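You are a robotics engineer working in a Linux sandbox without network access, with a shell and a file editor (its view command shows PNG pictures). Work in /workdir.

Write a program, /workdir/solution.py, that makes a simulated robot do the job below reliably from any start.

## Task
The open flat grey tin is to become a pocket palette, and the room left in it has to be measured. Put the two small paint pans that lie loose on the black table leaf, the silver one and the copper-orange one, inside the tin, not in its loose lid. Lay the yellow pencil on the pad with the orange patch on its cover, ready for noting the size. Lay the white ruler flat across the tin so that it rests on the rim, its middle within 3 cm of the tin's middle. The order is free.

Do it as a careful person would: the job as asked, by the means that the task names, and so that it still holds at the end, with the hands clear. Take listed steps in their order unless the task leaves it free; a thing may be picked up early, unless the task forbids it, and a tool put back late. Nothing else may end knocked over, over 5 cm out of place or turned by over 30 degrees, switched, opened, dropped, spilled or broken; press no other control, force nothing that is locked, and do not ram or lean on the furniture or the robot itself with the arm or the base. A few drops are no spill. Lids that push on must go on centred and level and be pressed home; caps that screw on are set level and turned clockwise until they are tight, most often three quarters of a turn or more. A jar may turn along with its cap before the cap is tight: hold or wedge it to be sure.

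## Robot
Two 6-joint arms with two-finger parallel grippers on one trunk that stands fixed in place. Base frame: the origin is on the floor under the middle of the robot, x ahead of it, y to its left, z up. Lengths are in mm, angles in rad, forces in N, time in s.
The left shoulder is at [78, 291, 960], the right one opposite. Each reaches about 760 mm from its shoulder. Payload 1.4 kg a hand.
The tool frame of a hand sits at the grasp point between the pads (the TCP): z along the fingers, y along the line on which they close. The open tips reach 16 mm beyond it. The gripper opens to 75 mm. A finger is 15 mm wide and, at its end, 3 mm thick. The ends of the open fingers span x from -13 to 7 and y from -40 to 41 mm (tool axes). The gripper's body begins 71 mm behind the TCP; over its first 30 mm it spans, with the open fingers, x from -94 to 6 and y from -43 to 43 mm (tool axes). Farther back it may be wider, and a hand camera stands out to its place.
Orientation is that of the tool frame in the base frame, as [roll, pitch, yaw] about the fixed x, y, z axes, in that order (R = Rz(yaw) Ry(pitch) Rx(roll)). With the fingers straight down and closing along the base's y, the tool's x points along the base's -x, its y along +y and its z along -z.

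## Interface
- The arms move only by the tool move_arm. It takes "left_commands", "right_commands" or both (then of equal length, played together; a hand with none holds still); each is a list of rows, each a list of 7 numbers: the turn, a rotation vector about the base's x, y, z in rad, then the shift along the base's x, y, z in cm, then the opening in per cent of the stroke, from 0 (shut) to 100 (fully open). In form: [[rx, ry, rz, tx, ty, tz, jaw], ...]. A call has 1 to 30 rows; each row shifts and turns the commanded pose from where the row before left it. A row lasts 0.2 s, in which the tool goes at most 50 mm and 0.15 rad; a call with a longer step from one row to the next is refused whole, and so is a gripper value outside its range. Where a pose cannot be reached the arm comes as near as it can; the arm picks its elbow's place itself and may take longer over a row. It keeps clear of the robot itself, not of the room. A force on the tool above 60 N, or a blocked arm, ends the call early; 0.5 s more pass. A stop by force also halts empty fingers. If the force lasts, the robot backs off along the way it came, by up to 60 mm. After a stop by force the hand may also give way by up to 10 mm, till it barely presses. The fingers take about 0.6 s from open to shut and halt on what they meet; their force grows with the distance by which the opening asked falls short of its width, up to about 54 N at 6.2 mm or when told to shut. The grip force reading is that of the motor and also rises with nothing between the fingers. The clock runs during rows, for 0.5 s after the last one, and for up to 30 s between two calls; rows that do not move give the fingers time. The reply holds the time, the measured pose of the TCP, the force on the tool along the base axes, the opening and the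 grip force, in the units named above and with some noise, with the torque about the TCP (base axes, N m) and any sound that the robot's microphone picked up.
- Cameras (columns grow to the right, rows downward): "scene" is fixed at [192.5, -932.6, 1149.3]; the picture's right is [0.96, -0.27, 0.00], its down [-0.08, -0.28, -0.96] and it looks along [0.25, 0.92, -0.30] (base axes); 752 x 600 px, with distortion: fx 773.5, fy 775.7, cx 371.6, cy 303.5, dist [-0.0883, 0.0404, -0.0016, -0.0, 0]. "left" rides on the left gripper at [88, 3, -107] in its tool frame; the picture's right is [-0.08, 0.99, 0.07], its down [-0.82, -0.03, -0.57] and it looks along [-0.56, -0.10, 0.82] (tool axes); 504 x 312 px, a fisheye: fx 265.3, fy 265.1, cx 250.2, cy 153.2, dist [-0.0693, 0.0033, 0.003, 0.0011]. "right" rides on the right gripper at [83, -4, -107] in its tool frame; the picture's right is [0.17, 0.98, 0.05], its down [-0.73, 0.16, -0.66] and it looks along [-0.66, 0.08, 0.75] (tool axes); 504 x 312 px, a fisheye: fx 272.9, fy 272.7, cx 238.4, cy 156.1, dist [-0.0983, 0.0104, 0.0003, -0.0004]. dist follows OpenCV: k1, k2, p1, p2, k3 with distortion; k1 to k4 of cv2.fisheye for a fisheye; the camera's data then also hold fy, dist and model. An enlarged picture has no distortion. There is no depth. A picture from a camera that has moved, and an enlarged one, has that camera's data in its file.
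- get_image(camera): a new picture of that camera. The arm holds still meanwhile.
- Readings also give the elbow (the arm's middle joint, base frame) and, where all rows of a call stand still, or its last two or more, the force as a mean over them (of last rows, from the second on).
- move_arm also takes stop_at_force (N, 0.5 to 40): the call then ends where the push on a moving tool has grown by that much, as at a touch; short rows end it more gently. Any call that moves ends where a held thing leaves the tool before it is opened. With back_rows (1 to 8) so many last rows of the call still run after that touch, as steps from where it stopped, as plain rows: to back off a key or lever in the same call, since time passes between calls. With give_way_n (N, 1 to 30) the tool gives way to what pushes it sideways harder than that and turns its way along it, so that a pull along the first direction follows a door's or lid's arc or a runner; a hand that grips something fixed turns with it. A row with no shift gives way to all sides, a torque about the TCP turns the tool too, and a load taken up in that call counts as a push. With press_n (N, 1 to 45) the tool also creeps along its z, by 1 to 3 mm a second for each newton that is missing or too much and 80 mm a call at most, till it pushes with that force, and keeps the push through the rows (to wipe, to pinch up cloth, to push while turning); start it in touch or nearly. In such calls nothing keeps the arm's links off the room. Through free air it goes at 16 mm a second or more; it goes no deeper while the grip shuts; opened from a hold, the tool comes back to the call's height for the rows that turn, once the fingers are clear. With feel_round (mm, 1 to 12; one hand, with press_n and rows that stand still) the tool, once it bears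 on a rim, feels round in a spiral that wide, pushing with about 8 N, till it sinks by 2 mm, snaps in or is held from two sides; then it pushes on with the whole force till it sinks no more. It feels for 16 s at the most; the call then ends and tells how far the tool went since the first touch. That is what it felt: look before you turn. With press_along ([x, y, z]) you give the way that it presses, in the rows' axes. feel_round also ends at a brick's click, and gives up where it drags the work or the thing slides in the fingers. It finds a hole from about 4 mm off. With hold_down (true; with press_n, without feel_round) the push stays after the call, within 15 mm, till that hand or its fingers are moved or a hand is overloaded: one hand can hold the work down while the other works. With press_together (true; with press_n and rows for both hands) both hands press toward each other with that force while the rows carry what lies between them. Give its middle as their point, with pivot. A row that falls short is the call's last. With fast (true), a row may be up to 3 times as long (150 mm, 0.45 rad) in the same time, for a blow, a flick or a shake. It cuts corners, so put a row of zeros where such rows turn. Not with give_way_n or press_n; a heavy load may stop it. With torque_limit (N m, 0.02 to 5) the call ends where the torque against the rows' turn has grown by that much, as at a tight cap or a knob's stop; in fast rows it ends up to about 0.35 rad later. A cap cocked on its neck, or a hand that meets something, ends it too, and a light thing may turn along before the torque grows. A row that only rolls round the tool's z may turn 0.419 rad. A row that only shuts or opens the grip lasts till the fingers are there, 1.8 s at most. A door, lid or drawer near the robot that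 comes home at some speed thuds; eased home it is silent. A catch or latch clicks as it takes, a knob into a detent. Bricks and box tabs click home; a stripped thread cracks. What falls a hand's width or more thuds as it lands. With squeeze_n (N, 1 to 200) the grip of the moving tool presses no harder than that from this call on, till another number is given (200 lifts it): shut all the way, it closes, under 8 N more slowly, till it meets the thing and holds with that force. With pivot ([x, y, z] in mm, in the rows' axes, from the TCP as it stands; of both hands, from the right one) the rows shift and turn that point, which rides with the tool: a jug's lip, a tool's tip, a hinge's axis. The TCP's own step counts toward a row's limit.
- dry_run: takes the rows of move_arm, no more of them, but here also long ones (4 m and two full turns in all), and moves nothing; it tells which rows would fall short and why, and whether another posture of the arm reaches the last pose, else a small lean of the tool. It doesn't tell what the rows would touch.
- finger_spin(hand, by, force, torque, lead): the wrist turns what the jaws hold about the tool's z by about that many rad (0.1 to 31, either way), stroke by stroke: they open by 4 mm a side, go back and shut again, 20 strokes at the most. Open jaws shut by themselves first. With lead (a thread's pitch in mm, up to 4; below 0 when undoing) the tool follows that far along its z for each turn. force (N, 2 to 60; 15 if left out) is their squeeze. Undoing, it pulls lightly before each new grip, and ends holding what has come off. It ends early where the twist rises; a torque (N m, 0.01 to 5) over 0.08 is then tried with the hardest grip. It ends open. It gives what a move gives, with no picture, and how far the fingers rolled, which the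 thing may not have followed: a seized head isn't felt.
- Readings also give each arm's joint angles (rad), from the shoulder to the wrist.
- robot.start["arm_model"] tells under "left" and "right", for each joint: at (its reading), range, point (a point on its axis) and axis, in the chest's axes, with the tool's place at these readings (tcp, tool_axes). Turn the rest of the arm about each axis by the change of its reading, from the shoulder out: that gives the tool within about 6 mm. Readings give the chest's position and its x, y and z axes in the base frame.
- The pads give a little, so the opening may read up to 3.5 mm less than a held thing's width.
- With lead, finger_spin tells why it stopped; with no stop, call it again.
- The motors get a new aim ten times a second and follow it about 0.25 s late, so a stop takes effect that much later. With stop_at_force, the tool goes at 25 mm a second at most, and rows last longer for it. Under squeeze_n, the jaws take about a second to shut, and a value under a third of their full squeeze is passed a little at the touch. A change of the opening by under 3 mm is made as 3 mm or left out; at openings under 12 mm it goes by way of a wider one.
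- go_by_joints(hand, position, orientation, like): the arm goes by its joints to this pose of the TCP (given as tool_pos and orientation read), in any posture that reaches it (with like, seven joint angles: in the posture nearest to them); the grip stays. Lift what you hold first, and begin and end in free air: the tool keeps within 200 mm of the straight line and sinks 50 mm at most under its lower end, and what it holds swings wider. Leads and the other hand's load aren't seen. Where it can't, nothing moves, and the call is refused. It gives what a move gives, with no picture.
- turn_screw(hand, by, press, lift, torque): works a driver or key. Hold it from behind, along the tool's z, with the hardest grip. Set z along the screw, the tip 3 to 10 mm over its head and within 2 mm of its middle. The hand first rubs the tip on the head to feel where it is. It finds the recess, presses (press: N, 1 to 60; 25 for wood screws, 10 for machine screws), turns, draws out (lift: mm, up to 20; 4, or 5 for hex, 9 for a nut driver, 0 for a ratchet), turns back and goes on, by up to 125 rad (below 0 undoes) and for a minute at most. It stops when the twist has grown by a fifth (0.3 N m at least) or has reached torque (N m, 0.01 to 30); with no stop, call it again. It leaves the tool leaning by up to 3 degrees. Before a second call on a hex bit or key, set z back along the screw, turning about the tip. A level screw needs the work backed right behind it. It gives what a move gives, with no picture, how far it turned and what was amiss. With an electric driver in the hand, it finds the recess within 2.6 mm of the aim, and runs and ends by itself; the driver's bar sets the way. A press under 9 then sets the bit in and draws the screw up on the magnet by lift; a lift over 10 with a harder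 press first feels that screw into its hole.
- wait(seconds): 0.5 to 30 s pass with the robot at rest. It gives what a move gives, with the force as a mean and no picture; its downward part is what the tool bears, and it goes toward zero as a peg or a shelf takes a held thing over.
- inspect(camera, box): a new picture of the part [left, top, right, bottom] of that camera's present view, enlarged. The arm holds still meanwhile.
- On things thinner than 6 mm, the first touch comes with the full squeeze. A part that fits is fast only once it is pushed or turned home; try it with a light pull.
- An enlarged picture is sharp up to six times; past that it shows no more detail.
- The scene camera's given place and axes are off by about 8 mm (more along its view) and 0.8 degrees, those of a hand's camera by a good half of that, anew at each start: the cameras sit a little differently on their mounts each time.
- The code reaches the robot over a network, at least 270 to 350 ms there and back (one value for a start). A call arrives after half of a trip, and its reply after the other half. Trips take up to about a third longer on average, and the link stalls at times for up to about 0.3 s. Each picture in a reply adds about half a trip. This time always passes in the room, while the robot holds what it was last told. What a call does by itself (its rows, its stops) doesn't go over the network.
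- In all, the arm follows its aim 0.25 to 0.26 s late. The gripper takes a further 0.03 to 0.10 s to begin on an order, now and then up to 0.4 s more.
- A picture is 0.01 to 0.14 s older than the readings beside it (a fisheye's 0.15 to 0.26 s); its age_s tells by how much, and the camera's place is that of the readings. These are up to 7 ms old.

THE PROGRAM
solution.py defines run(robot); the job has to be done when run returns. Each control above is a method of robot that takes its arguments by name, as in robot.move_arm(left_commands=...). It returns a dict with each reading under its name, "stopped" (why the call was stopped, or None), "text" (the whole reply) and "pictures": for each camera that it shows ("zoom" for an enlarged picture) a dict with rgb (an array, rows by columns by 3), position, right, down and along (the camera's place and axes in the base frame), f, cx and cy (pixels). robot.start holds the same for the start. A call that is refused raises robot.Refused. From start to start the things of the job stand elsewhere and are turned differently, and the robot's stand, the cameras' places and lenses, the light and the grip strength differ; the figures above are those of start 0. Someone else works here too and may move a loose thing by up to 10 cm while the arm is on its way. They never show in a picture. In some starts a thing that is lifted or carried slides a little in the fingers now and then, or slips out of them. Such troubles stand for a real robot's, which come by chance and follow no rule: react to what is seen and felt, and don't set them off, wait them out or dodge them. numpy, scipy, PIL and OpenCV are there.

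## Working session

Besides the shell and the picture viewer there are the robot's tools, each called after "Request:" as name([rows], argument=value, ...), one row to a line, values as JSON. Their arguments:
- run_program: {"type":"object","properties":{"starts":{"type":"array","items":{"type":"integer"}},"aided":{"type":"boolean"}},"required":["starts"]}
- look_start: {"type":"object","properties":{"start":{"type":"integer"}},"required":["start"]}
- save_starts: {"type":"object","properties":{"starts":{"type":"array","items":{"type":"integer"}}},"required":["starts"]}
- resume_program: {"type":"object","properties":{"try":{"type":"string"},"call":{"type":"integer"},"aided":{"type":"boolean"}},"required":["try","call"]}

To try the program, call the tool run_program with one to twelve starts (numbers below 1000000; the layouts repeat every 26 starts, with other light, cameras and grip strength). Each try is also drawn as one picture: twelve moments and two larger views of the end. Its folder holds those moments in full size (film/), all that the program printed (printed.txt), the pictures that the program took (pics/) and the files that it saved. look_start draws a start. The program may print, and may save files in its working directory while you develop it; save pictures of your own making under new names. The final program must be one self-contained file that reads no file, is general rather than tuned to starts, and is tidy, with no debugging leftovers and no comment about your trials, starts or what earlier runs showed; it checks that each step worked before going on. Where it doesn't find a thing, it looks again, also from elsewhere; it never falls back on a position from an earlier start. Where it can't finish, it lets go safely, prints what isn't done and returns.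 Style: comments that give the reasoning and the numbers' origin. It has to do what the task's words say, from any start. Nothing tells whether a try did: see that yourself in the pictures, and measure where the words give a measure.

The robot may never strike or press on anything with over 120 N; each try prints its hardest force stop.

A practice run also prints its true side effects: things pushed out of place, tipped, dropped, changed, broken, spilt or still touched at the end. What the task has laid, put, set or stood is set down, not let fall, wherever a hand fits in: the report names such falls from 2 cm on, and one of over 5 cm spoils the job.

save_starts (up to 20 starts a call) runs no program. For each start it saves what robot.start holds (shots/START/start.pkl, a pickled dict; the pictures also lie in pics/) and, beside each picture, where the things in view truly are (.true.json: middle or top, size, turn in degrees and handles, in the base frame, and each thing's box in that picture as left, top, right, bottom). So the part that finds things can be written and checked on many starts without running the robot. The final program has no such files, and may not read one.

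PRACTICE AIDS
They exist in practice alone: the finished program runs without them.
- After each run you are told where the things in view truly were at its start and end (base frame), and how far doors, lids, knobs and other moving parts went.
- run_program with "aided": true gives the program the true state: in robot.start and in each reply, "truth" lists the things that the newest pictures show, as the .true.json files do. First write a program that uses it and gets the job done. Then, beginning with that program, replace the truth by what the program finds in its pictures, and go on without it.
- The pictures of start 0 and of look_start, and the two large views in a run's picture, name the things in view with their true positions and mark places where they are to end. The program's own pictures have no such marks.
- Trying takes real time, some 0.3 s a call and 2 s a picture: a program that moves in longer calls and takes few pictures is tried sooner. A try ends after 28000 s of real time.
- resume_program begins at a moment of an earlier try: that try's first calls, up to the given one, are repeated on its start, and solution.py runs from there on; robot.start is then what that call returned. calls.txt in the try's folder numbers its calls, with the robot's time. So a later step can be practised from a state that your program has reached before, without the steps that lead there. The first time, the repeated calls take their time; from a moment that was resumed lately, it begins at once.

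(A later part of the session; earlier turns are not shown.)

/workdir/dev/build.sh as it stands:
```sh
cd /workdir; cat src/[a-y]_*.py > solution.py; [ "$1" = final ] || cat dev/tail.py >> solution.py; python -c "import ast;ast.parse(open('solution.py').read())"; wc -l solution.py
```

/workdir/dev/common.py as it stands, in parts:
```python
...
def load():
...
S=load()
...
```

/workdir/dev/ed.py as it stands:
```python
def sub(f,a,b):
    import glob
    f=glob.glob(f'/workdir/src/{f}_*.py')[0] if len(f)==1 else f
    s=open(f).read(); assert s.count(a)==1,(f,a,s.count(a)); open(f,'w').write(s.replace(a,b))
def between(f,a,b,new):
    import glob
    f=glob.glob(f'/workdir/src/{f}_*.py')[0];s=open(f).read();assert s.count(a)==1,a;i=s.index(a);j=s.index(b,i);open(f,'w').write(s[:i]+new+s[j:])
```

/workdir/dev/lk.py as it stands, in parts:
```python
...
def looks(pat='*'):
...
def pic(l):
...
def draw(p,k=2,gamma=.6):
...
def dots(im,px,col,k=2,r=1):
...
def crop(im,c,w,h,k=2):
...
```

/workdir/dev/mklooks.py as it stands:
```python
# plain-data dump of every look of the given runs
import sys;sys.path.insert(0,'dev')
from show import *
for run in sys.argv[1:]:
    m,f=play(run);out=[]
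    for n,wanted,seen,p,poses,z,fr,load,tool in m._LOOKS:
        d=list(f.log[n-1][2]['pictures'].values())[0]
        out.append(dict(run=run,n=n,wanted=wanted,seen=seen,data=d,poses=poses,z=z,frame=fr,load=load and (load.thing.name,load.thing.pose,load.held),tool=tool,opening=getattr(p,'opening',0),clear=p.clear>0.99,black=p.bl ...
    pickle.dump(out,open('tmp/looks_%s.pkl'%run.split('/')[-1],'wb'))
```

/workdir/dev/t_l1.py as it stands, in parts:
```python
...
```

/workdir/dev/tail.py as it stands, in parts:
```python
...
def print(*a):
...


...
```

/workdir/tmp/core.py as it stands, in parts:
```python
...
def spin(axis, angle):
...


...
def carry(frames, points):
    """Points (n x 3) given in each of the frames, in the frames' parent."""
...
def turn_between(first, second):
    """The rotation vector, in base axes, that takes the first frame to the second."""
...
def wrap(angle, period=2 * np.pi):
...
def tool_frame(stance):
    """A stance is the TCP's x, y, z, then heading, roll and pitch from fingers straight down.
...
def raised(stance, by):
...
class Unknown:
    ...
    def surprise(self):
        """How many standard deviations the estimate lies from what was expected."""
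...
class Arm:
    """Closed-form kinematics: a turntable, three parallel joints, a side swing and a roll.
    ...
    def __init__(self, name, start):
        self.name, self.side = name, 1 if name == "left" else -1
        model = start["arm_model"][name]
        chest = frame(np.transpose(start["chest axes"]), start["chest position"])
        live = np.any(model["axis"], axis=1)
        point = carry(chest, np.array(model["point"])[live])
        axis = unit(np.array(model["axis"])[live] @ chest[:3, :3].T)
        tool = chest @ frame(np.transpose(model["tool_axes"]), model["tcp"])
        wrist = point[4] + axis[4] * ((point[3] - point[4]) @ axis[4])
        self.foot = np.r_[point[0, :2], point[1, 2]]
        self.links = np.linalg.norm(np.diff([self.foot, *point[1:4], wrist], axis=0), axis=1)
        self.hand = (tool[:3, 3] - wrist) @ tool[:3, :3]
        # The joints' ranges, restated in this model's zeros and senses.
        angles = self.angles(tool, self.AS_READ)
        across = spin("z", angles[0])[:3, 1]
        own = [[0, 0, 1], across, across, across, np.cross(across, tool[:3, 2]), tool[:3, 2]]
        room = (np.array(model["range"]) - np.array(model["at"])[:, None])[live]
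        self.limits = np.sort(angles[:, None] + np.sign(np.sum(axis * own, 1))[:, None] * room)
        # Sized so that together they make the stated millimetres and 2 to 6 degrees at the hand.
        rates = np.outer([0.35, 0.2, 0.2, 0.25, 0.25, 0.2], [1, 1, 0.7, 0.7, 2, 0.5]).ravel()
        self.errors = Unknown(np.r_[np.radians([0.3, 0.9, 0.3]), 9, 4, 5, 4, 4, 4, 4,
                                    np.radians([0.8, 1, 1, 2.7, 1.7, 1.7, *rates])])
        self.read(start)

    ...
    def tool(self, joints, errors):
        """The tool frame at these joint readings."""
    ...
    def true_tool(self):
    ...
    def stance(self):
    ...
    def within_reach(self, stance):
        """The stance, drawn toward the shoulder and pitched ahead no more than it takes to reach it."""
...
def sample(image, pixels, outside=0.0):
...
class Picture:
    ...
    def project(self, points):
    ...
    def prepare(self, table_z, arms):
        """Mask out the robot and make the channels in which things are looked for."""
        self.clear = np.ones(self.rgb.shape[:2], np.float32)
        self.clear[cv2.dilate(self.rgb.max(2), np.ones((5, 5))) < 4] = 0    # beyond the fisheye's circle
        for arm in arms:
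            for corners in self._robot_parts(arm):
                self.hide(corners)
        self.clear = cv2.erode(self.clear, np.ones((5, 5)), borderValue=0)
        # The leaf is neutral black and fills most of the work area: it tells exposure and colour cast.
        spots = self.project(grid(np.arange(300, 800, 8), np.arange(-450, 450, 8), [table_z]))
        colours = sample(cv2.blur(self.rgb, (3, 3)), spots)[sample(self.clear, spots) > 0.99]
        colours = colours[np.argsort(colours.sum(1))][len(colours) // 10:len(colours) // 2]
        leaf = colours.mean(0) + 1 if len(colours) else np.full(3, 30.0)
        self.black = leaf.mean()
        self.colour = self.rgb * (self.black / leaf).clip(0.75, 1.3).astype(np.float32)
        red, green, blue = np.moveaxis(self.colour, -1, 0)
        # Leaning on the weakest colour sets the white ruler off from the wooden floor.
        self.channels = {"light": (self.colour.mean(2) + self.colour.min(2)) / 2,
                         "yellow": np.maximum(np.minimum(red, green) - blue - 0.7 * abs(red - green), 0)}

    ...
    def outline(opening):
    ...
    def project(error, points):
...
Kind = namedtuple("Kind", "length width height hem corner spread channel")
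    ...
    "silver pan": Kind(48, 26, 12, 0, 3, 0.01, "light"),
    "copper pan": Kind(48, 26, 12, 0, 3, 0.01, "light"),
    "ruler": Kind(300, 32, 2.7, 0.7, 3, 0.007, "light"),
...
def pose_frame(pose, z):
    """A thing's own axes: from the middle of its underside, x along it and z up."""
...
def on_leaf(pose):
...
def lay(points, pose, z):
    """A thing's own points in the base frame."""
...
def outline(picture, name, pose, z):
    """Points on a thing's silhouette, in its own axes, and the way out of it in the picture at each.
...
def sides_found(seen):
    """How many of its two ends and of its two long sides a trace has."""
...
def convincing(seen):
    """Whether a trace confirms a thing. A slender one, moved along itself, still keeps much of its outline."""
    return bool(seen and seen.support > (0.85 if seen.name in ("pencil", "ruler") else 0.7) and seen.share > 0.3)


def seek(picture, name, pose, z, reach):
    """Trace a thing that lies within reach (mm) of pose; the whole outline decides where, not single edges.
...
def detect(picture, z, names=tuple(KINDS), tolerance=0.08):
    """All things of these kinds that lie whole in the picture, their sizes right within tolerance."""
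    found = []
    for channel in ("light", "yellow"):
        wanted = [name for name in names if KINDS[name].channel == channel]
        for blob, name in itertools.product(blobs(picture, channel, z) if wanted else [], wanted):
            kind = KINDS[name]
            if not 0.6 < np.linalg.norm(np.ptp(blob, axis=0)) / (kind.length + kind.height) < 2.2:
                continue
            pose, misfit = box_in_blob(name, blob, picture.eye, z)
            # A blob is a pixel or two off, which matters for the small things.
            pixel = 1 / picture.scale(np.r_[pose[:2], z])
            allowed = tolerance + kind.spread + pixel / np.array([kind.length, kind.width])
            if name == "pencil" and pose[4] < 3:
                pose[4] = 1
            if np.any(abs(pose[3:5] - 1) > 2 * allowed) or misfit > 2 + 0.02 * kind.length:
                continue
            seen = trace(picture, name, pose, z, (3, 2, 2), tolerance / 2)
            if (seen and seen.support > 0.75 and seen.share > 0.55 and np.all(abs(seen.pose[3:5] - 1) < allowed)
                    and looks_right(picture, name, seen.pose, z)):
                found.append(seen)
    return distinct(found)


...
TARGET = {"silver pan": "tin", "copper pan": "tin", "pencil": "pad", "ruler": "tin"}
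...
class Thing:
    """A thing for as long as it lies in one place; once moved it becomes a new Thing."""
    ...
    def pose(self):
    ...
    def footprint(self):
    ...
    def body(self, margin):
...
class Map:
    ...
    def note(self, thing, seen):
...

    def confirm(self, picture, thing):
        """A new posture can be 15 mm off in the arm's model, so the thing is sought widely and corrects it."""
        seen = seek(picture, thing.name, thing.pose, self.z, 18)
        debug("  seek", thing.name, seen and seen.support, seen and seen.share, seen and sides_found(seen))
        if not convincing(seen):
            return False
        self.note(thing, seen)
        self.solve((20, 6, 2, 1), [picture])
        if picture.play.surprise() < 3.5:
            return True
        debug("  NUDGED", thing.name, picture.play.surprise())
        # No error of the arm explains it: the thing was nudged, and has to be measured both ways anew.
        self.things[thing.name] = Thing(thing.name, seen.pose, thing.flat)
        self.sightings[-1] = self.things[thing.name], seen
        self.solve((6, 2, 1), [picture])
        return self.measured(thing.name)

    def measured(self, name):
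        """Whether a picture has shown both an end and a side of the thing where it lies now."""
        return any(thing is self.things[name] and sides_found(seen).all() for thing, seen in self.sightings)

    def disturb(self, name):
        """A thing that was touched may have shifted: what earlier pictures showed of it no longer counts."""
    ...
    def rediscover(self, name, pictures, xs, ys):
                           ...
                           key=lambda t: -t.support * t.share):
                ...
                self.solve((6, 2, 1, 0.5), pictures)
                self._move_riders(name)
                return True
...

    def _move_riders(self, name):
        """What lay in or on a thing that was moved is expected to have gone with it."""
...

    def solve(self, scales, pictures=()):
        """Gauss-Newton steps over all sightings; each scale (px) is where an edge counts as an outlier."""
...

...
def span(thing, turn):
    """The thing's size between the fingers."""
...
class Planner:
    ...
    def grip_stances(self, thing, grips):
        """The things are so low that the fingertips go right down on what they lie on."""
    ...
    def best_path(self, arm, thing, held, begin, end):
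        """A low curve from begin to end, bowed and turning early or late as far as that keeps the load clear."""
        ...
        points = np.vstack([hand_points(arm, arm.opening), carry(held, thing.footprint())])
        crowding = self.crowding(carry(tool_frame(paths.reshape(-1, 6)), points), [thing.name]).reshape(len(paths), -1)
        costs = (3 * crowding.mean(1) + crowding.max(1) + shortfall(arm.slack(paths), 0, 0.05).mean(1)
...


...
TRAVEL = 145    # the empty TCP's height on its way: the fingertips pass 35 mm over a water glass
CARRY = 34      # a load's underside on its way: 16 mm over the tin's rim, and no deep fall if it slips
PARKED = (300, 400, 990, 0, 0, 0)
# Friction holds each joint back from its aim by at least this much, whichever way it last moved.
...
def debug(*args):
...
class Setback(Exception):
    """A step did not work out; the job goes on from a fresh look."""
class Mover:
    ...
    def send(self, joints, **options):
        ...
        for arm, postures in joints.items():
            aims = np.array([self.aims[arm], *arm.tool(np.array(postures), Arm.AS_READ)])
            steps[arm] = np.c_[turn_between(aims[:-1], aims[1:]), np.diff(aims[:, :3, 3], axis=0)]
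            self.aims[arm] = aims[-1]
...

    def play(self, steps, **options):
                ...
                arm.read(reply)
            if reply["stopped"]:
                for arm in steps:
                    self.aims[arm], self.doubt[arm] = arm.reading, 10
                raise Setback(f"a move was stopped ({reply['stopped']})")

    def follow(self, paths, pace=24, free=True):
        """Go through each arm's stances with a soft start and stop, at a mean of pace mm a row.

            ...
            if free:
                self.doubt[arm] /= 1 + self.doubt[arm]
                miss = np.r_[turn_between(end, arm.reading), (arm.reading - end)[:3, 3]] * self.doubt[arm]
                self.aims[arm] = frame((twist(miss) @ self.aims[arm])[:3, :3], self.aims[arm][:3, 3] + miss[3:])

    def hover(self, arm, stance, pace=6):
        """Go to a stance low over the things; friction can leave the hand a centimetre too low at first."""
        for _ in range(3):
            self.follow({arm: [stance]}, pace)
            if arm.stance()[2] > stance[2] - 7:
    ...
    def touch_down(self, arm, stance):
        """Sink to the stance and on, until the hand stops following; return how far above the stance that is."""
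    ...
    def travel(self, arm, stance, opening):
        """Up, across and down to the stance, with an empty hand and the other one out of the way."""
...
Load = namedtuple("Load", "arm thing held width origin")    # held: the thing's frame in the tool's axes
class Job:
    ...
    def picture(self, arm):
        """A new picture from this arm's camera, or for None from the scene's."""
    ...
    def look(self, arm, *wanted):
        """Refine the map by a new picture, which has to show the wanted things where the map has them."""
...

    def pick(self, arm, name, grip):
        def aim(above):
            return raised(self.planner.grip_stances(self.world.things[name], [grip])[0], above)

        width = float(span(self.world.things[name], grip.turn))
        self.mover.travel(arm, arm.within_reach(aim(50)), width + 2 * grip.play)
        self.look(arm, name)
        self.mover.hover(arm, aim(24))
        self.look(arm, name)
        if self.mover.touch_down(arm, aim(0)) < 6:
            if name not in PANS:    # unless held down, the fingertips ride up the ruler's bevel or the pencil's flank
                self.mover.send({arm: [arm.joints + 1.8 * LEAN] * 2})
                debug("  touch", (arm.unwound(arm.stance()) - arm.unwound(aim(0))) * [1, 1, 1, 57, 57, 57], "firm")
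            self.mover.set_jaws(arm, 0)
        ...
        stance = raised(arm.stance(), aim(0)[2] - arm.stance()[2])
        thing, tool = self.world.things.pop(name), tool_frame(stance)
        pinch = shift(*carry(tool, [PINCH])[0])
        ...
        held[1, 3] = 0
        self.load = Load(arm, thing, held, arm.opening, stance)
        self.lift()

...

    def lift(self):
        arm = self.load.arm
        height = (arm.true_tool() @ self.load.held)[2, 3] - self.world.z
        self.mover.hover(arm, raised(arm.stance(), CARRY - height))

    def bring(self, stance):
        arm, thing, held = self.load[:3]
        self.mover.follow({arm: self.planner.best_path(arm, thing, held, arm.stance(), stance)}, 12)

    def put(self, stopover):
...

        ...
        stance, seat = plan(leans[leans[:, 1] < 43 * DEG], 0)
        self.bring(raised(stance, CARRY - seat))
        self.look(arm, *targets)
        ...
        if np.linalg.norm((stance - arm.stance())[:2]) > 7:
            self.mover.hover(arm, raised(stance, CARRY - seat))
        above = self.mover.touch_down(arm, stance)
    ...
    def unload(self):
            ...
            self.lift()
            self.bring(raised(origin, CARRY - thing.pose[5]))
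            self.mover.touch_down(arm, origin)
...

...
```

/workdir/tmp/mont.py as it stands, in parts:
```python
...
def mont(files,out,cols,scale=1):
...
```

View /workdir/tmp/h.png

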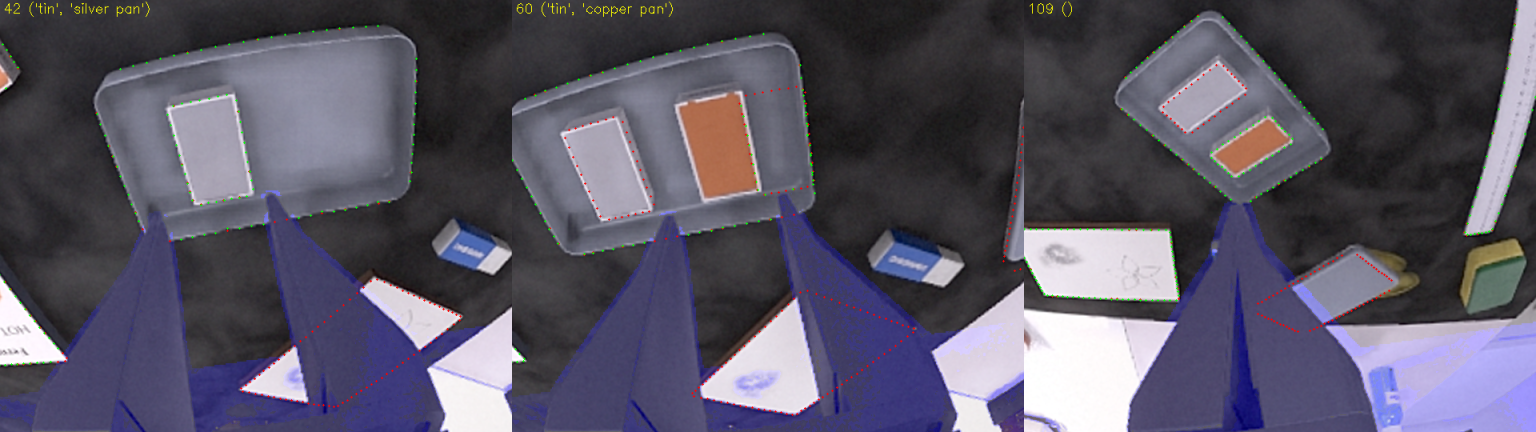

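```bash
cd /workdir && rm -f tmp/looks_009*; (python dev/mklooks.py runs/012_start[13] runs/013_start* >/dev/null 2>&1 &) ; python dev/mklooks.py runs/014* ; cat dev/common.py | head -30; python - <<'E'
import sys;sys.path.insert(0,'dev')
from common import *
st,log=pickle.load(open('runs/014_start16/log.pkl','rb'))
print(S.Arm('left',st).limits.round(2).T, S.Arm('right',st).limits.round(2).T)
print(log[60][2]['text'])
E
```

```text
import sys,glob,pickle,json,types,time
sys.path.insert(0,'dev');sys.path.insert(0,'tmp')
import numpy as np,cv2
from mont import mont
from v0 import truth
def load():
    src=''.join(open(f).read() for f in sorted(glob.glob('src/[a-y]_*.py')));open('tmp/core.py','w').write(src)
    import core;return core
S=load()
NM={'grey flat tin':('tin',90),'grey flat tin lid':('lid',90),'hot pressed pocket pad':('pad',0),'metallic copper paint pan':('copper pan',90),'metallic silver paint pan':('silver pan',90),'pencil drawing block':('plain block',0),'white ruler':('ruler',0),'pencil':('pencil',0),'water glass':('glass',0),'sponge':('sponge',0),'eraser':('eraser',0)}
def tr(lists):
    T,z=truth(lists);return {NM[k][0]:v+[0,0,np.radians(NM[k][1])] for k,v in T.items() if k in NM},z
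def layout(s):
    L=[json.load(open(f))['things'] for k in range(s%26,40,26) for f in glob.glob(f'shots/{k}/pics/*.true.json')]
    return tr(L)
[[-3.02 -1.54 -0.21 -1.3  -1.54 -2.06]
 [ 2.58  2.06  2.81  1.78  1.54  2.06]] [[-2.58 -1.54 -0.21 -1.3  -1.54 -2.06]
 [ 3.02  2.06  2.81  1.78  1.54  2.06]]
time_s: 142.2
left_tool_pos: [456.8, 42.2, 915.5]
left_orientation: [3.129, 0.068, 1.852]
left_wrist_force: [-1.4, 1.8, -1.3]
left_ft_torque: [0.02, -0.04, 0.05]
left_grip_width: 58.2
left_grip_force: 0.1
left_joint angles: [0.623, 1.052, 0.0, 0.489, 1.539, 1.539, -0.665]
left_elbow: [263.1, 155.1, 1090.9]
left hand out of reach, approached as far as the arm can: row 11 (row 11: joint 4 at its end (1 is at the shoulder); short by 3.0 mm and 0.052 rad)
right_tool_pos: [297.0, -398.2, 990.3]
right_orientation: [-3.129, -0.026, 3.101]
right_wrist_force: [3.3, -0.6, 2.4]
right_ft_torque: [0.0, -0.05, 0.04]
right_grip_width: 0.0
right_grip_force: 37.7
right_joint angles: [-0.332, 0.119, 0.0, 1.663, 1.381, 1.59, -0.29]
right_elbow: [108.9, -317.1, 1222.1]
left joints allow a turn about the tool's z of: [1.396, 0.0]
chest position: [-0.0, 0.1, 960.1]
chest axes: [[1.0, 0.0, 0.0], [0.0, 1.0, 0.0], [0.0, 0.0, 1.0]]
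```

```bash
cd /workdir && cat > tmp/e.py <<'E'
import sys;sys.path.insert(0,'dev')
from ed import *
# vision
sub('b','''        # Leaning on the weakest colour sets the white ruler off from the wooden floor.
        self.channels = {"light": (self.colour.mean(2) + self.colour.min(2)) / 2,
''','''        # Leaning on the weakest colour sets the ruler off from the wooden floor; red, the copper from the tin.
        self.channels = {"light": (self.colour.mean(2) + self.colour.min(2)) / 2, "red": red.copy(),
''')
sub('b','"copper pan": Kind(48, 26, 12, 0, 3, 0.01, "light")','"copper pan": Kind(48, 26, 12, 0, 3, 0.01, "red")')
sub('b','''    for channel in ("light", "yellow"):
''','''    for channel in picture.channels:
''')
sub('b','''    """Whether a trace confirms a thing. A slender one, moved along itself, still keeps much of its outline."""
    return bool(seen and seen.support > (0.85 if seen.name in ("pencil", "ruler") else 0.7) and seen.share > 0.3)''',
'''    """Whether a trace confirms a thing. A slender one, moved along itself, still keeps much of its outline,
    whereas one side of the tin may be too dim to show."""
    return bool(seen and seen.support > (0.7 if seen.name == "tin" else 0.82) and seen.share > 0.3)''')
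# map
between('c','    def confirm(self, picture, thing):','    def measured(','''    def confirm(self, picture, thing):
        """A new posture can be 15 mm off in the arm's model, so the thing is sought widely and corrects it."""
        name, before = thing.name, thing.pose
        seen = seek(picture, name, before, self.z, 18)
        debug("  seek", name, seen and seen.support, seen and seen.share, seen and sides_found(seen))
        if not convincing(seen):
            return False
        self.note(thing, seen)
        self.solve((20, 6, 2, 1), [picture])
        if picture.play.surprise() > 3.5:    # no error of the arm explains it: the thing was nudged
            debug("  NUDGED", name, picture.play.surprise())
            self.sightings.pop()
            if not sides_found(seen).all():
                return False
            self.disturb(name)
            self.note(self.things[name], seen)
            self.solve((20, 6, 2, 1), [picture])
        self._move_riders(name, before, picture)
        return True

''')
between('c','    def _move_riders(','    def solve(','''    def _move_riders(self, name, before, picture):
        """What lay in or on a thing that has shifted is taken to have gone with it, unless the picture showed it."""
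        now = self.things[name].pose
        turn = wrap(now[2] - before[2], np.pi)
        shown = [thing for thing, seen in self.sightings if seen.picture is picture]
        for rider, thing in self.things.items():
            if TARGET.get(rider) == name and not on_leaf(thing.pose) and thing not in shown:
                place = now[:2] + spin("z", turn)[:2, :2] @ (thing.pose - before)[:2]
                if np.linalg.norm(place - thing.pose[:2]) > 2:
                    self.things[rider] = Thing(rider, np.r_[place, thing.pose[2] + turn, thing.pose[3:]], thing.flat)

''')
sub('c','self._move_riders(name)','self._move_riders(name, self.lost.get(name, pose), pictures[-1])')
# mover
sub('e','''            aims = np.array([self.aims[arm], *arm.tool(np.array(postures), Arm.AS_READ)])
''','''            postures = np.clip(postures, arm.limits[:, 0] + 0.02, arm.limits[:, 1] - 0.02)
            aims = np.array([self.aims[arm], *arm.tool(postures, Arm.AS_READ)])
''')
sub('a','''        # Sized so that together''','''        self.limits[2, 0] = 0.1    # past the straight elbow lies another posture
        # Sized so that together''')
sub('e','''            if reply["stopped"]:
                for arm in steps:
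                    self.aims[arm], self.doubt[arm] = arm.reading, 10
                raise Setback(f"a move was stopped ({reply['stopped']})")
''','''            if reply["stopped"] or "out of reach" in reply["text"]:
                for arm in steps:
                    self.aims[arm], self.doubt[arm] = arm.reading, 10
                raise Setback(f"a move ended early ({reply['stopped'] or 'out of reach'})")
''')
sub('e','''                self.doubt[arm] /= 1 + self.doubt[arm]
                miss = np.r_[turn_between(end, arm.reading), (arm.reading - end)[:3, 3]] * self.doubt[arm]
''','''                miss = np.r_[turn_between(end, arm.reading), (arm.reading - end)[:3, 3]]
                if np.any(abs(miss) > [0.04, 0.04, 0.04, 10, 10, 20]):    # more than friction accounts for
                    debug("  DOUBT", miss)
                    self.doubt[arm] += 1
                self.doubt[arm] /= 1 + self.doubt[arm]
                miss *= self.doubt[arm]
''')
sub('e','''CARRY = 34      # a load's underside on its way: 16 mm over the tin's rim, and no deep fall if it slips
''','''# A load's underside on its way: over the tin's rim though the arm sags by 13 mm and the ruler's ends
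# dip by 10 mm more, yet with no deep fall if it slips.
CARRY = {"silver pan": 38, "copper pan": 38, "pencil": 40, "ruler": 47}
''')
sub('e','raised(arm.stance(), CARRY - height)','raised(arm.stance(), CARRY[self.load.thing.name] - height)')
sub('e','self.bring(raised(stance, CARRY - seat))','self.bring(raised(stance, CARRY[thing.name] - seat))')
sub('e','self.mover.hover(arm, raised(stance, CARRY - seat))','self.bring(raised(stance, CARRY[thing.name] - seat))')
sub('e','raised(origin, CARRY - thing.pose[5])','raised(origin, CARRY[thing.name] - thing.pose[5])')
between('e','    def pick(self, arm, name, grip):','        if self.mover.touch_down(arm, aim(0))','''    def pick(self, arm, name, grip):
        def aim(above):
            if self.world.things[name] is not thing:
                raise Setback(f"the {name} has shifted")
            return raised(self.planner.grip_stances(thing, [grip])[0], above)

        thing = self.world.things[name]
        width = float(span(thing, grip.turn))
        self.mover.travel(arm, arm.within_reach(aim(50)), width + 2 * grip.play)
        self.look(arm, name)
        self.mover.hover(arm, aim(24))
        self.look(arm, name)
''')
sub('e','thing, tool = self.world.things.pop(name), tool_frame(stance)','tool = tool_frame(stance)')
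sub('e','''        self.load = Load(arm, thing, held, arm.opening, stance)
''','''        self.load = Load(arm, self.world.things.pop(name), held, arm.opening, stance)
''')
sub('e','''        self.mover.follow({arm: self.planner.best_path(arm, thing, held, arm.stance(), stance)}, 12)
''','''        self.mover.follow({arm: self.planner.best_path(arm, thing, held, self.carrying(), stance)}, 12)
''')
between('e','    def lift(self):','    def bring(','''    def carrying(self):
        """The present stance, at the height that gives the load's lowest corner its clearance."""
        arm, thing, held = self.load[:3]
        height = carry(arm.true_tool() @ held, thing.footprint())[:, 2].min() - self.world.z
        return raised(arm.stance(), CARRY[thing.name] - height)

    def lift(self):
        self.mover.hover(self.load.arm, self.carrying())

''')
sub('d','''carry(tool_frame(paths.reshape(-1, 6)), points), [thing.name])''','''carry(tool_frame(raised(paths.reshape(-1, 6), -20)), points), [thing.name])''')
E
python tmp/e.py && sh dev/build.sh; ls tmp/looks*|wc -l; python dev/t_l1.py
```

```text
1604 solution.py
18
t1 78 pencil 33 [None, None, None]
t1 96 ruler 31 [None, None, None]
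t1 99 pencil 33 [None, None, None]
t1 102 ruler 27 [None, None, None]
t3 80 pencil 46 [None, None, None]Traceback (most recent call last):
  File "/workdir/dev/t_l1.py", line 6, in <module>
    p=pic(l);p.clear=l['clear'].astype(np.float32);pose=l['poses'][w].copy();z=l['z']
                                                        ~~~~~~~~~~^^^
KeyError: 'ruler'
```

```bash
cd /workdir && cat > dev/t_l1.py <<'E'
from lk import *
ims=[];good={};rng=np.random.default_rng(0)
for l in looks(sys.argv[1] if len(sys.argv)>1 else '*'):
    if '014_start16' in l['run'] and 60<l['n']<108:continue
    for w in l['seen']:
        p=pic(l);pose=l['poses'][w].copy();z=l['z']
        if pose[5]<7:p.clear=l['clear'].astype(np.float32)
        if w in S.PANS and S.sample(p.clear,p.project(S.carry(S.pose_frame(pose,z),S.Thing(w,pose).body(2)))).mean()<.7:continue
        if w!='pencil':pose[3:5]=1
        t0=time.time();ts=[S.seek(p,w,pose+np.r_[rng.normal(0,4,2),rng.normal(0,.01),np.zeros(5)],z+rng.normal(0,2),18) for _ in range(2)];dt=(time.time()-t0)/2
        t=min(ts,key=lambda t:t.support if t else 0)
        if t and t.support>.87 and t.share>.35 and np.linalg.norm((t.pose-pose)[:2])<9+20*(w in('ruler','pencil')): good.setdefault(w,[]).append(t.support);continue
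        im=draw(p);pts,_=S.outline(p,w,pose,z);dots(im,p.project(S.lay(pts,pose,z)),(0,0,255))
        if t:dots(im,t.edges,(0,255,0),r=2)
        print(l['run'][5:],l['n'],w,round(p.black),[t and '%.2f %.2f d%.0f'%(t.support,t.share,np.linalg.norm((t.pose-pose)[:2])) for t in ts])
        im=crop(im,p.project(np.array([[*pose[:2],z]]))[0],620,380);cv2.putText(im,'%s %d %s'%(l['run'][-2:],l['n'],w),(4,16),0,.6,(0,255,255));ims.append(im)
print({k:(len(v),round(np.mean(v),2)) for k,v in good.items()},dt)
if ims:mont(ims[:12],'tmp/h.png',3,.8)
E
python dev/t_l1.py
```

```text
013_start2 103 pad 32 ['0.98 0.78 d10', '0.98 0.78 d9']
014_start14 54 tin 55 ['0.86 0.73 d0', '0.86 0.73 d0']
014_start14 94 tin 52 ['0.87 0.50 d1', '0.87 0.50 d1']
014_start16 60 copper pan 29 ['1.00 1.00 d24', '0.76 0.76 d19']
014_start17 61 tin 38 ['0.94 0.52 d10', '0.94 0.52 d9']
{'silver pan': (68, np.float64(1.0)), 'tin': (132, np.float64(0.99)), 'copper pan': (60, np.float64(0.99)), 'pencil': (73, np.float64(0.99)), 'pad': (54, np.float64(1.0)), 'ruler': (91, np.float64(1.0))} 0.048838019371032715
```

Request:
run_program(starts=[10,16,18,19,20,21,22,23,24,25], aided=true)

```text
start 10: the program ran to its end; ended at 266 s after 119 calls; force stops 0; side effects: none; picture: runs/015_start10/film.png
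truly, at the start (base frame, mm): metallic silver paint pan middle [483.0, 118.0, 790.0], turned -168.0 degrees; grey flat tin top [640.0, 160.0, 787.0], turned 124.0 degrees; metallic copper paint pan middle [592.0, 14.0, 790.0], turned 23.0 degrees; pencil middle [670.0, -260.0, 788.0], turned 132.0 degrees; hot pressed pocket pad middle [639.0, -86.0, 790.0]; white ruler middle [661.0, 289.0, 786.0], turned 11.0 degrees; grey flat tin middle [640.0, 160.0, 793.0], turned 124.0 degrees
truly, at the end (base frame, mm): metallic silver paint pan middle [615.0, 143.0, 794.0], turned -146.0 degrees; grey flat tin top [641.0, 159.0, 787.0], turned 124.0 degrees; metallic copper paint pan middle [660.0, 169.0, 794.0], turned 79.0 degrees; pencil middle [633.0, -86.0, 799.0], turned 178.0 degrees; hot pressed pocket pad middle [639.0, -86.0, 790.0]; white ruler middle [641.0, 163.0, 803.0], turned -36.0 degrees; grey flat tin middle [641.0, 159.0, 793.0], turned 124.0 degrees
truly, parts that move: mister pump button slides from 0 (shut) to 6 (open) mm: -0 at the start, -0 to -0 on the way, -0 at the end; lid stay turns from 0 (shut) to 145 (open) degrees: 145 at the start, 145 to 145 on the way, 145 at the end; lid stay turns from 0 (shut) to 145 (open) degrees: 145 at the start, 145 to 145 on the way, 145 at the end; first elastic loop slides from 0 (shut) to 5 (open) mm: -0 at the start, -0 to -0 on the way, -0 at the end; second elastic loop slides from 0 (shut) to 5 (open) mm: -0 at the start, -0 to -0 on the way, -0 at the end; lid stay turns from 0 (shut) to 145 (open) degrees: 145 at the start, 145 to 145 on the way, 145 at the end
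silver pan? | NOT DONE [] | calls 119 cpu 24

start 16: the program ran to its end; ended at 323 s after 125 calls; force stops 0; side effects: none; picture: runs/015_start16/film.png
truly, at the start (base frame, mm): metallic silver paint pan middle [353.0, 88.0, 779.0], turned 119.0 degrees; grey flat tin top [449.0, 10.0, 776.0], turned -45.0 degrees; metallic copper paint pan middle [322.0, -34.0, 779.0], turned 149.0 degrees; pencil middle [332.0, -389.0, 777.0], turned -111.0 degrees; hot pressed pocket pad middle [344.0, -184.0, 779.0]; white ruler middle [404.0, 216.0, 775.0], turned 15.0 degrees; grey flat tin middle [449.0, 10.0, 782.0], turned -45.0 degrees; pencil drawing block middle [616.0, -100.0, 777.0], turned -87.0 degrees; water glass middle [640.0, -269.0, 819.0], turned -74.0 degrees; eraser middle [606.0, 23.0, 779.0], turned 12.0 degrees; grey flat tin lid middle [649.0, 129.0, 777.0], turned -128.0 degrees; sponge middle [606.0, 305.0, 789.0]; lid stay middle [719.0, -380.0, 847.0], turned to 145.0 degrees (shut 0.0, open 145.0); wooden sketch box middle [659.0, -457.0, 797.0], turned -91.0 degrees
truly, at the end (base frame, mm): metallic silver paint pan middle [433.0, -7.0, 783.0], turned 45.0 degrees; grey flat tin top [447.0, 9.0, 776.0], turned -45.0 degrees; metallic copper paint pan middle [468.0, 27.0, 783.0], turned 45.0 degrees; pencil middle [337.0, -180.0, 788.0], turned -30.0 degrees; hot pressed pocket pad middle [344.0, -184.0, 779.0]; white ruler middle [448.0, 9.0, 792.0], turned -45.0 degrees; grey flat tin middle [447.0, 9.0, 782.0], turned -45.0 degrees; sponge middle [606.0, 305.0, 789.0]; water glass middle [640.0, -269.0, 819.0], turned -74.0 degrees; wooden sketch box middle [659.0, -457.0, 797.0], turned -91.0 degrees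; lid stay middle [719.0, -380.0, 847.0], turned to 145.0 degrees (shut 0.0, open 145.0)
truly, parts that move: lid stay turns from 0 (shut) to 145 (open) degrees: 145 at the start, 145 to 145 on the way, 145 at the end; lid stay turns from 0 (shut) to 145 (open) degrees: 145 at the start, 145 to 145 on the way, 145 at the end; lid stay turns from 0 (shut) to 145 (open) degrees: 145 at the start, 145 to 145 on the way, 145 at the end; mister pump button slides from 0 (shut) to 6 (open) mm: -0 at the start, -0 to -0 on the way, -0 at the end
copper pan? | SETBACK neither end of the ruler showed | NOT DONE [] | calls 125 cpu 32

start 18: the program ran to its end; ended at 249 s after 106 calls; force stops 0; side effects: none; picture: runs/015_start18/film.png
truly, at the start (base frame, mm): metallic silver paint pan middle [353.0, -21.0, 777.0], turned 124.0 degrees; grey flat tin top [484.0, 58.0, 774.0], turned -168.0 degrees; metallic copper paint pan middle [369.0, 67.0, 777.0], turned -21.0 degrees; pencil middle [406.0, -386.0, 774.0], turned 164.0 degrees; hot pressed pocket pad middle [473.0, -151.0, 777.0]; white ruler middle [498.0, 221.0, 772.0], turned -3.0 degrees; grey flat tin middle [484.0, 58.0, 779.0], turned -168.0 degrees; water glass middle [613.0, -228.0, 817.0], turned -131.0 degrees; pencil drawing block middle [669.0, -81.0, 775.0], turned -87.0 degrees; grey flat tin lid middle [689.0, 141.0, 775.0], turned -90.0 degrees
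truly, at the end (base frame, mm): metallic silver paint pan middle [479.0, 77.0, 781.0], turned 102.0 degrees; grey flat tin top [484.0, 58.0, 774.0], turned -168.0 degrees; metallic copper paint pan middle [491.0, 32.0, 781.0], turned 102.0 degrees; pencil middle [476.0, -154.0, 786.0], turned 165.0 degrees; hot pressed pocket pad middle [473.0, -151.0, 777.0]; white ruler middle [485.0, 57.0, 789.0], turned 12.0 degrees; grey flat tin middle [484.0, 58.0, 779.0], turned -168.0 degrees; sponge middle [641.0, 397.0, 786.0]; water glass middle [613.0, -228.0, 817.0], turned -131.0 degrees
truly, parts that move: lid stay turns from 0 (shut) to 145 (open) degrees: 145 at the start, 145 to 145 on the way, 145 at the end; snap hook gate turns from 0 (shut) to 28 (open) degrees: -0 at the start, -0 to -0 on the way, -0 at the end; lid stay turns from 0 (shut) to 145 (open) degrees: 145 at the start, 145 to 145 on the way, 145 at the end; lid stay turns from 0 (shut) to 145 (open) degrees: 145 at the start, 145 to 145 on the way, 145 at the end
NOT DONE [] | calls 106 cpu 27

start 19: the program ran to its end; ended at 257 s after 114 calls; force stops 0; side effects: none; picture: runs/015_start19/film.png
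truly, at the start (base frame, mm): metallic silver paint pan middle [324.0, 67.0, 779.0], turned -170.0 degrees; grey flat tin top [459.0, 100.0, 776.0], turned -117.0 degrees; metallic copper paint pan middle [326.0, 221.0, 779.0], turned 133.0 degrees; pencil middle [495.0, -322.0, 777.0], turned 1.0 degrees; hot pressed pocket pad middle [494.0, -156.0, 779.0]; white ruler middle [437.0, 375.0, 774.0], turned 20.0 degrees; grey flat tin middle [459.0, 100.0, 781.0], turned -117.0 degrees; pencil drawing block middle [635.0, 37.0, 777.0], turned -81.0 degrees; grey flat tin lid middle [640.0, 269.0, 777.0], turned -65.0 degrees
truly, at the end (base frame, mm): metallic silver paint pan middle [440.0, 107.0, 783.0], turned -27.0 degrees; grey flat tin top [459.0, 100.0, 776.0], turned -117.0 degrees; metallic copper paint pan middle [486.0, 87.0, 783.0], turned 154.0 degrees; pencil middle [488.0, -153.0, 788.0], turned -30.0 degrees; hot pressed pocket pad middle [494.0, -156.0, 779.0]; white ruler middle [459.0, 99.0, 791.0], turned 54.0 degrees; grey flat tin middle [459.0, 100.0, 781.0], turned -117.0 degrees; sponge middle [647.0, 498.0, 788.0]; grey flat tin lid middle [640.0, 269.0, 777.0], turned -65.0 degrees
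truly, parts that move: lid stay turns from 0 (shut) to 145 (open) degrees: 145 at the start, 145 to 145 on the way, 145 at the end; lid stay turns from 0 (shut) to 145 (open) degrees: 145 at the start, 145 to 145 on the way, 145 at the end; lid stay turns from 0 (shut) to 145 (open) degrees: 145 at the start, 145 to 145 on the way, 145 at the end; lower elastic cord slides from 0 (shut) to 3 (open) mm: -0 at the start, -0 to -0 on the way, -0 at the end; third elastic loop slides from 0 (shut) to 5 (open) mm: -0 at the start, -0 to -0 on the way, -0 at the end; fifth elastic loop slides from 0 (shut) to 5 (open) mm: -0 at the start, -0 to -0 on the way, -0 at the end; fourth elastic loop slides from 0 (shut) to 5 (open) mm: -0 at the start, -0 to -0 on the way, -0 at the end
ruler? | NOT DONE [] | calls 114 cpu 32

start 20: the program ran to its end; ended at 252 s after 108 calls; force stops 0; side effects: none; picture: runs/015_start20/film.png
truly, at the start (base frame, mm): metallic silver paint pan middle [328.0, -135.0, 779.0], turned -140.0 degrees; grey flat tin top [461.0, 36.0, 776.0], turned 73.0 degrees; metallic copper paint pan middle [332.0, -37.0, 779.0], turned -74.0 degrees; pencil middle [431.0, -354.0, 777.0], turned -36.0 degrees; hot pressed pocket pad middle [441.0, -187.0, 779.0]; white ruler middle [521.0, 255.0, 774.0], turned -5.0 degrees; grey flat tin middle [461.0, 36.0, 781.0], turned 73.0 degrees; eraser middle [647.0, -9.0, 779.0], turned -38.0 degrees; grey flat tin lid middle [675.0, 76.0, 777.0], turned -129.0 degrees; pencil drawing block middle [627.0, -150.0, 777.0], turned -92.0 degrees; water glass middle [631.0, -304.0, 819.0], turned -39.0 degrees
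truly, at the end (base frame, mm): metallic silver paint pan middle [441.0, 42.0, 783.0], turned 163.0 degrees; grey flat tin top [461.0, 36.0, 776.0], turned 73.0 degrees; metallic copper paint pan middle [488.0, 28.0, 783.0], turned -17.0 degrees; pencil middle [433.0, -186.0, 788.0], turned 1.0 degrees; hot pressed pocket pad middle [441.0, -187.0, 779.0]; white ruler middle [460.0, 38.0, 791.0], turned 63.0 degrees; grey flat tin middle [461.0, 36.0, 781.0], turned 73.0 degrees; water glass middle [631.0, -304.0, 819.0], turned -39.0 degrees; wooden sketch box middle [637.0, -510.0, 796.0], turned -96.0 degrees
truly, parts that move: lid stay turns from 0 (shut) to 145 (open) degrees: 145 at the start, 145 to 145 on the way, 145 at the end; lid stay turns from 0 (shut) to 145 (open) degrees: 145 at the start, 145 to 145 on the way, 145 at the end; lid stay turns from 0 (shut) to 145 (open) degrees: 145 at the start, 145 to 145 on the way, 145 at the end; second elastic loop slides from 0 (shut) to 5 (open) mm: -0 at the start, -0 to -0 on the way, -0 at the end; first elastic loop slides from 0 (shut) to 5 (open) mm: -0 at the start, -0 to -0 on the way, -0 at the end; sketch box lid turns from 0 (shut) to 145 (open) degrees: 145 at the start, 145 to 145 on the way, 145 at the end; mister pump button slides from 0 (shut) to 6 (open) mm: -0 at the start, -0 to -0 on the way, -0 at the end
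NOT DONE [] | calls 108 cpu 25

start 21: the program ran to its end; ended at 249 s after 107 calls; force stops 0; side effects: none; picture: runs/015_start21/film.png
truly, at the start (base frame, mm): metallic silver paint pan middle [527.0, -71.0, 789.0], turned 54.0 degrees; grey flat tin top [664.0, 210.0, 786.0], turned -61.0 degrees; metallic copper paint pan middle [575.0, 62.0, 789.0], turned -27.0 degrees; pencil middle [644.0, -334.0, 787.0], turned -149.0 degrees; hot pressed pocket pad middle [650.0, -66.0, 789.0]; white ruler middle [595.0, 381.0, 785.0], turned 0.0 degrees; grey flat tin middle [664.0, 210.0, 792.0], turned -61.0 degrees
truly, at the end (base frame, mm): metallic silver paint pan middle [646.0, 197.0, 793.0], turned 44.0 degrees; grey flat tin top [668.0, 209.0, 786.0], turned -61.0 degrees; metallic copper paint pan middle [691.0, 221.0, 793.0], turned 13.0 degrees; pencil middle [644.0, -66.0, 798.0], turned -153.0 degrees; hot pressed pocket pad middle [650.0, -66.0, 789.0]; white ruler middle [667.0, 211.0, 802.0], turned -31.0 degrees; grey flat tin middle [668.0, 209.0, 792.0], turned -61.0 degrees
truly, parts that move: mister pump button slides from 0 (shut) to 6 (open) mm: -0 at the start, -0 to -0 on the way, -0 at the end; lid stay turns from 0 (shut) to 145 (open) degrees: 145 at the start, 145 to 145 on the way, 145 at the end; lid stay turns from 0 (shut) to 145 (open) degrees: 145 at the start, 145 to 145 on the way, 145 at the end; lower elastic cord slides from 0 (shut) to 3 (open) mm: -0 at the start, -0 to -0 on the way, -0 at the end; fifth elastic loop slides from 0 (shut) to 5 (open) mm: -0 at the start, -0 to -0 on the way, -0 at the end; lid stay turns from 0 (shut) to 145 (open) degrees: 145 at the start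, 145 to 145 on the way, 145 at the end
NOT DONE [] | calls 107 cpu 29

start 22: the program ran to its end; ended at 236 s after 105 calls; force stops 0; side effects: none; picture: runs/015_start22/film.png
truly, at the start (base frame, mm): metallic silver paint pan middle [396.0, 3.0, 795.0], turned -60.0 degrees; grey flat tin top [522.0, 144.0, 792.0], turned 7.0 degrees; metallic copper paint pan middle [403.0, 220.0, 795.0], turned -91.0 degrees; pencil middle [517.0, -395.0, 793.0], turned 0.0 degrees; hot pressed pocket pad middle [493.0, -187.0, 795.0]; white ruler middle [564.0, 339.0, 790.0], turned -11.0 degrees; grey flat tin middle [522.0, 144.0, 797.0], turned 7.0 degrees; grey flat tin lid middle [668.0, 202.0, 793.0], turned -64.0 degrees; pencil drawing block middle [670.0, -17.0, 793.0], turned -81.0 degrees; sponge middle [652.0, 405.0, 804.0]; water glass middle [696.0, -195.0, 835.0], turned -132.0 degrees; eraser middle [729.0, 127.0, 795.0], turned 3.0 degrees
truly, at the end (base frame, mm): metallic silver paint pan middle [520.0, 160.0, 799.0], turned -84.0 degrees; grey flat tin top [524.0, 138.0, 792.0], turned 7.0 degrees; metallic copper paint pan middle [525.0, 109.0, 799.0], turned -83.0 degrees; pencil middle [488.0, -183.0, 804.0], turned -39.0 degrees; hot pressed pocket pad middle [493.0, -187.0, 795.0]; white ruler middle [524.0, 137.0, 807.0], turned 7.0 degrees; grey flat tin middle [524.0, 138.0, 797.0], turned 7.0 degrees; sponge middle [652.0, 405.0, 804.0]
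truly, parts that move: lid stay turns from 0 (shut) to 145 (open) degrees: 145 at the start, 145 to 145 on the way, 145 at the end; snap hook gate turns from 0 (shut) to 28 (open) degrees: -0 at the start, -0 to -0 on the way, -0 at the end; lid stay turns from 0 (shut) to 145 (open) degrees: 145 at the start, 145 to 145 on the way, 145 at the end; lid stay turns from 0 (shut) to 145 (open) degrees: 145 at the start, 145 to 145 on the way, 145 at the end; lower elastic cord slides from 0 (shut) to 3 (open) mm: -0 at the start, -0 to -0 on the way, -0 at the end; fifth elastic loop slides from 0 (shut) to 5 (open) mm: -0 at the start, -0 to -0 on the way, -0 at the end; fourth elastic loop slides from 0 (shut) to 5 (open) mm: -0 at the start, -0 to -0 on the way, -0 at the end; third elastic loop slides from 0 (shut) to 5 (open) mm: -0 at the start, -0 to -0 on the way, -0 at the end
NOT DONE [] | calls 105 cpu 27

start 23: the program ran to its end; ended at 288 s after 123 calls; force stops 0; side effects: none; picture: runs/015_start23/film.png
truly, at the start (base frame, mm): metallic silver paint pan middle [344.0, -25.0, 779.0], turned -155.0 degrees; grey flat tin top [493.0, 119.0, 776.0], turned -72.0 degrees; metallic copper paint pan middle [424.0, -5.0, 779.0], turned -145.0 degrees; pencil middle [521.0, -143.0, 777.0], turned -112.0 degrees; hot pressed pocket pad middle [400.0, -170.0, 779.0]; white ruler middle [426.0, 346.0, 774.0], turned 3.0 degrees; grey flat tin middle [493.0, 119.0, 781.0], turned -72.0 degrees; water glass middle [626.0, -213.0, 819.0], turned -68.0 degrees; eraser middle [640.0, 92.0, 779.0], turned 17.0 degrees; pencil drawing block middle [665.0, -28.0, 777.0], turned -80.0 degrees; grey flat tin lid middle [679.0, 189.0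, 777.0], turned -77.0 degrees; sponge middle [658.0, 377.0, 788.0]
truly, at the end (base frame, mm): metallic silver paint pan middle [476.0, 112.0, 783.0], turned -162.0 degrees; grey flat tin top [496.0, 119.0, 776.0], turned -72.0 degrees; metallic copper paint pan middle [519.0, 127.0, 783.0], turned -162.0 degrees; pencil middle [403.0, -174.0, 788.0], turned 134.0 degrees; hot pressed pocket pad middle [400.0, -170.0, 779.0]; white ruler middle [497.0, 119.0, 791.0], turned 88.0 degrees; grey flat tin middle [496.0, 119.0, 781.0], turned -72.0 degrees; sponge middle [658.0, 377.0, 788.0]; water glass middle [626.0, -213.0, 819.0], turned -68.0 degrees
truly, parts that move: lid stay turns from 0 (shut) to 145 (open) degrees: 145 at the start, 145 to 145 on the way, 145 at the end
ruler? | NOT DONE [] | calls 123 cpu 30

start 24: the program ran to its end; ended at 292 s after 116 calls; force stops 0; side effects: none; picture: runs/015_start24/film.png
truly, at the start (base frame, mm): metallic silver paint pan middle [364.0, -82.0, 777.0], turned -133.0 degrees; grey flat tin top [500.0, 47.0, 774.0], turned 145.0 degrees; metallic copper paint pan middle [369.0, 172.0, 777.0], turned -140.0 degrees; pencil middle [449.0, -352.0, 775.0], turned 42.0 degrees; hot pressed pocket pad middle [485.0, -94.0, 777.0]; white ruler middle [635.0, 258.0, 773.0], turned 3.0 degrees; grey flat tin middle [500.0, 47.0, 780.0], turned 145.0 degrees; eraser middle [668.0, 82.0, 777.0], turned -43.0 degrees; pencil drawing block middle [662.0, -45.0, 775.0], turned -89.0 degrees; grey flat tin lid middle [698.0, 173.0, 775.0], turned -120.0 degrees; water glass middle [690.0, -214.0, 817.0], turned -76.0 degrees
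truly, at the end (base frame, mm): metallic silver paint pan middle [511.0, 64.0, 781.0], turned -125.0 degrees; grey flat tin top [500.0, 47.0, 774.0], turned 145.0 degrees; metallic copper paint pan middle [486.0, 25.0, 781.0], turned -124.0 degrees; pencil middle [478.0, -95.0, 786.0], turned -1.0 degrees; hot pressed pocket pad middle [485.0, -94.0, 777.0]; white ruler middle [499.0, 49.0, 790.0], turned -35.0 degrees; grey flat tin middle [500.0, 47.0, 780.0], turned 145.0 degrees
truly, parts that move: lid stay turns from 0 (shut) to 145 (open) degrees: 145 at the start, 145 to 145 on the way, 145 at the end; lid stay turns from 0 (shut) to 145 (open) degrees: 145 at the start, 145 to 145 on the way, 145 at the end; lid stay turns from 0 (shut) to 145 (open) degrees: 145 at the start, 145 to 145 on the way, 145 at the end; fourth elastic loop slides from 0 (shut) to 5 (open) mm: -0 at the start, -0 to -0 on the way, -0 at the end; third elastic loop slides from 0 (shut) to 5 (open) mm: -0 at the start, -0 to -0 on the way, -0 at the end; maroon pencil case hasp turns from 0 (shut) to 120 (open) degrees: -0 at the start, -0 to -0 on the way, -0 at the end; pine paint case hasp turns from 0 (shut) to 120 (open) degrees: -0 at the start, -0 to -0 on the way, -0 at the end
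SETBACK neither end of the ruler showed | NOT DONE [] | calls 116 cpu 48

start 25: the program ran to its end; ended at 304 s after 126 calls; force stops 0; side effects: none; picture: runs/015_start25/film.png
truly, at the start (base frame, mm): metallic silver paint pan middle [394.0, -83.0, 786.0], turned 145.0 degrees; grey flat tin top [452.0, 17.0, 783.0], turned 72.0 degrees; metallic copper paint pan middle [491.0, 148.0, 786.0], turned -100.0 degrees; pencil middle [430.0, -412.0, 784.0], turned -85.0 degrees; hot pressed pocket pad middle [509.0, -159.0, 786.0]; white ruler middle [638.0, 223.0, 781.0], turned 11.0 degrees; grey flat tin middle [452.0, 17.0, 788.0], turned 72.0 degrees; pencil drawing block middle [687.0, -97.0, 784.0], turned -87.0 degrees; eraser middle [690.0, 37.0, 785.0], turned -30.0 degrees
truly, at the end (base frame, mm): metallic silver paint pan middle [476.0, 9.0, 790.0], turned -17.0 degrees; grey flat tin top [455.0, 15.0, 783.0], turned 73.0 degrees; metallic copper paint pan middle [426.0, 24.0, 790.0], turned -32.0 degrees; pencil middle [501.0, -170.0, 794.0], turned 53.0 degrees; hot pressed pocket pad middle [509.0, -159.0, 786.0]; white ruler middle [453.0, 13.0, 798.0], turned 52.0 degrees; grey flat tin middle [455.0, 15.0, 788.0], turned 73.0 degrees; sponge middle [677.0, 351.0, 795.0]
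truly, parts that move: lid stay turns from 0 (shut) to 145 (open) degrees: 145 at the start, 145 to 145 on the way, 145 at the end; lid stay turns from 0 (shut) to 145 (open) degrees: 145 at the start, 145 to 145 on the way, 145 at the end; lid stay turns from 0 (shut) to 145 (open) degrees: 145 at the start, 145 to 145 on the way, 145 at the end; mister pump button slides from 0 (shut) to 6 (open) mm: -0 at the start, -0 to -0 on the way, -0 at the end
silver pan? | NOT DONE [] | calls 126 cpu 29
```

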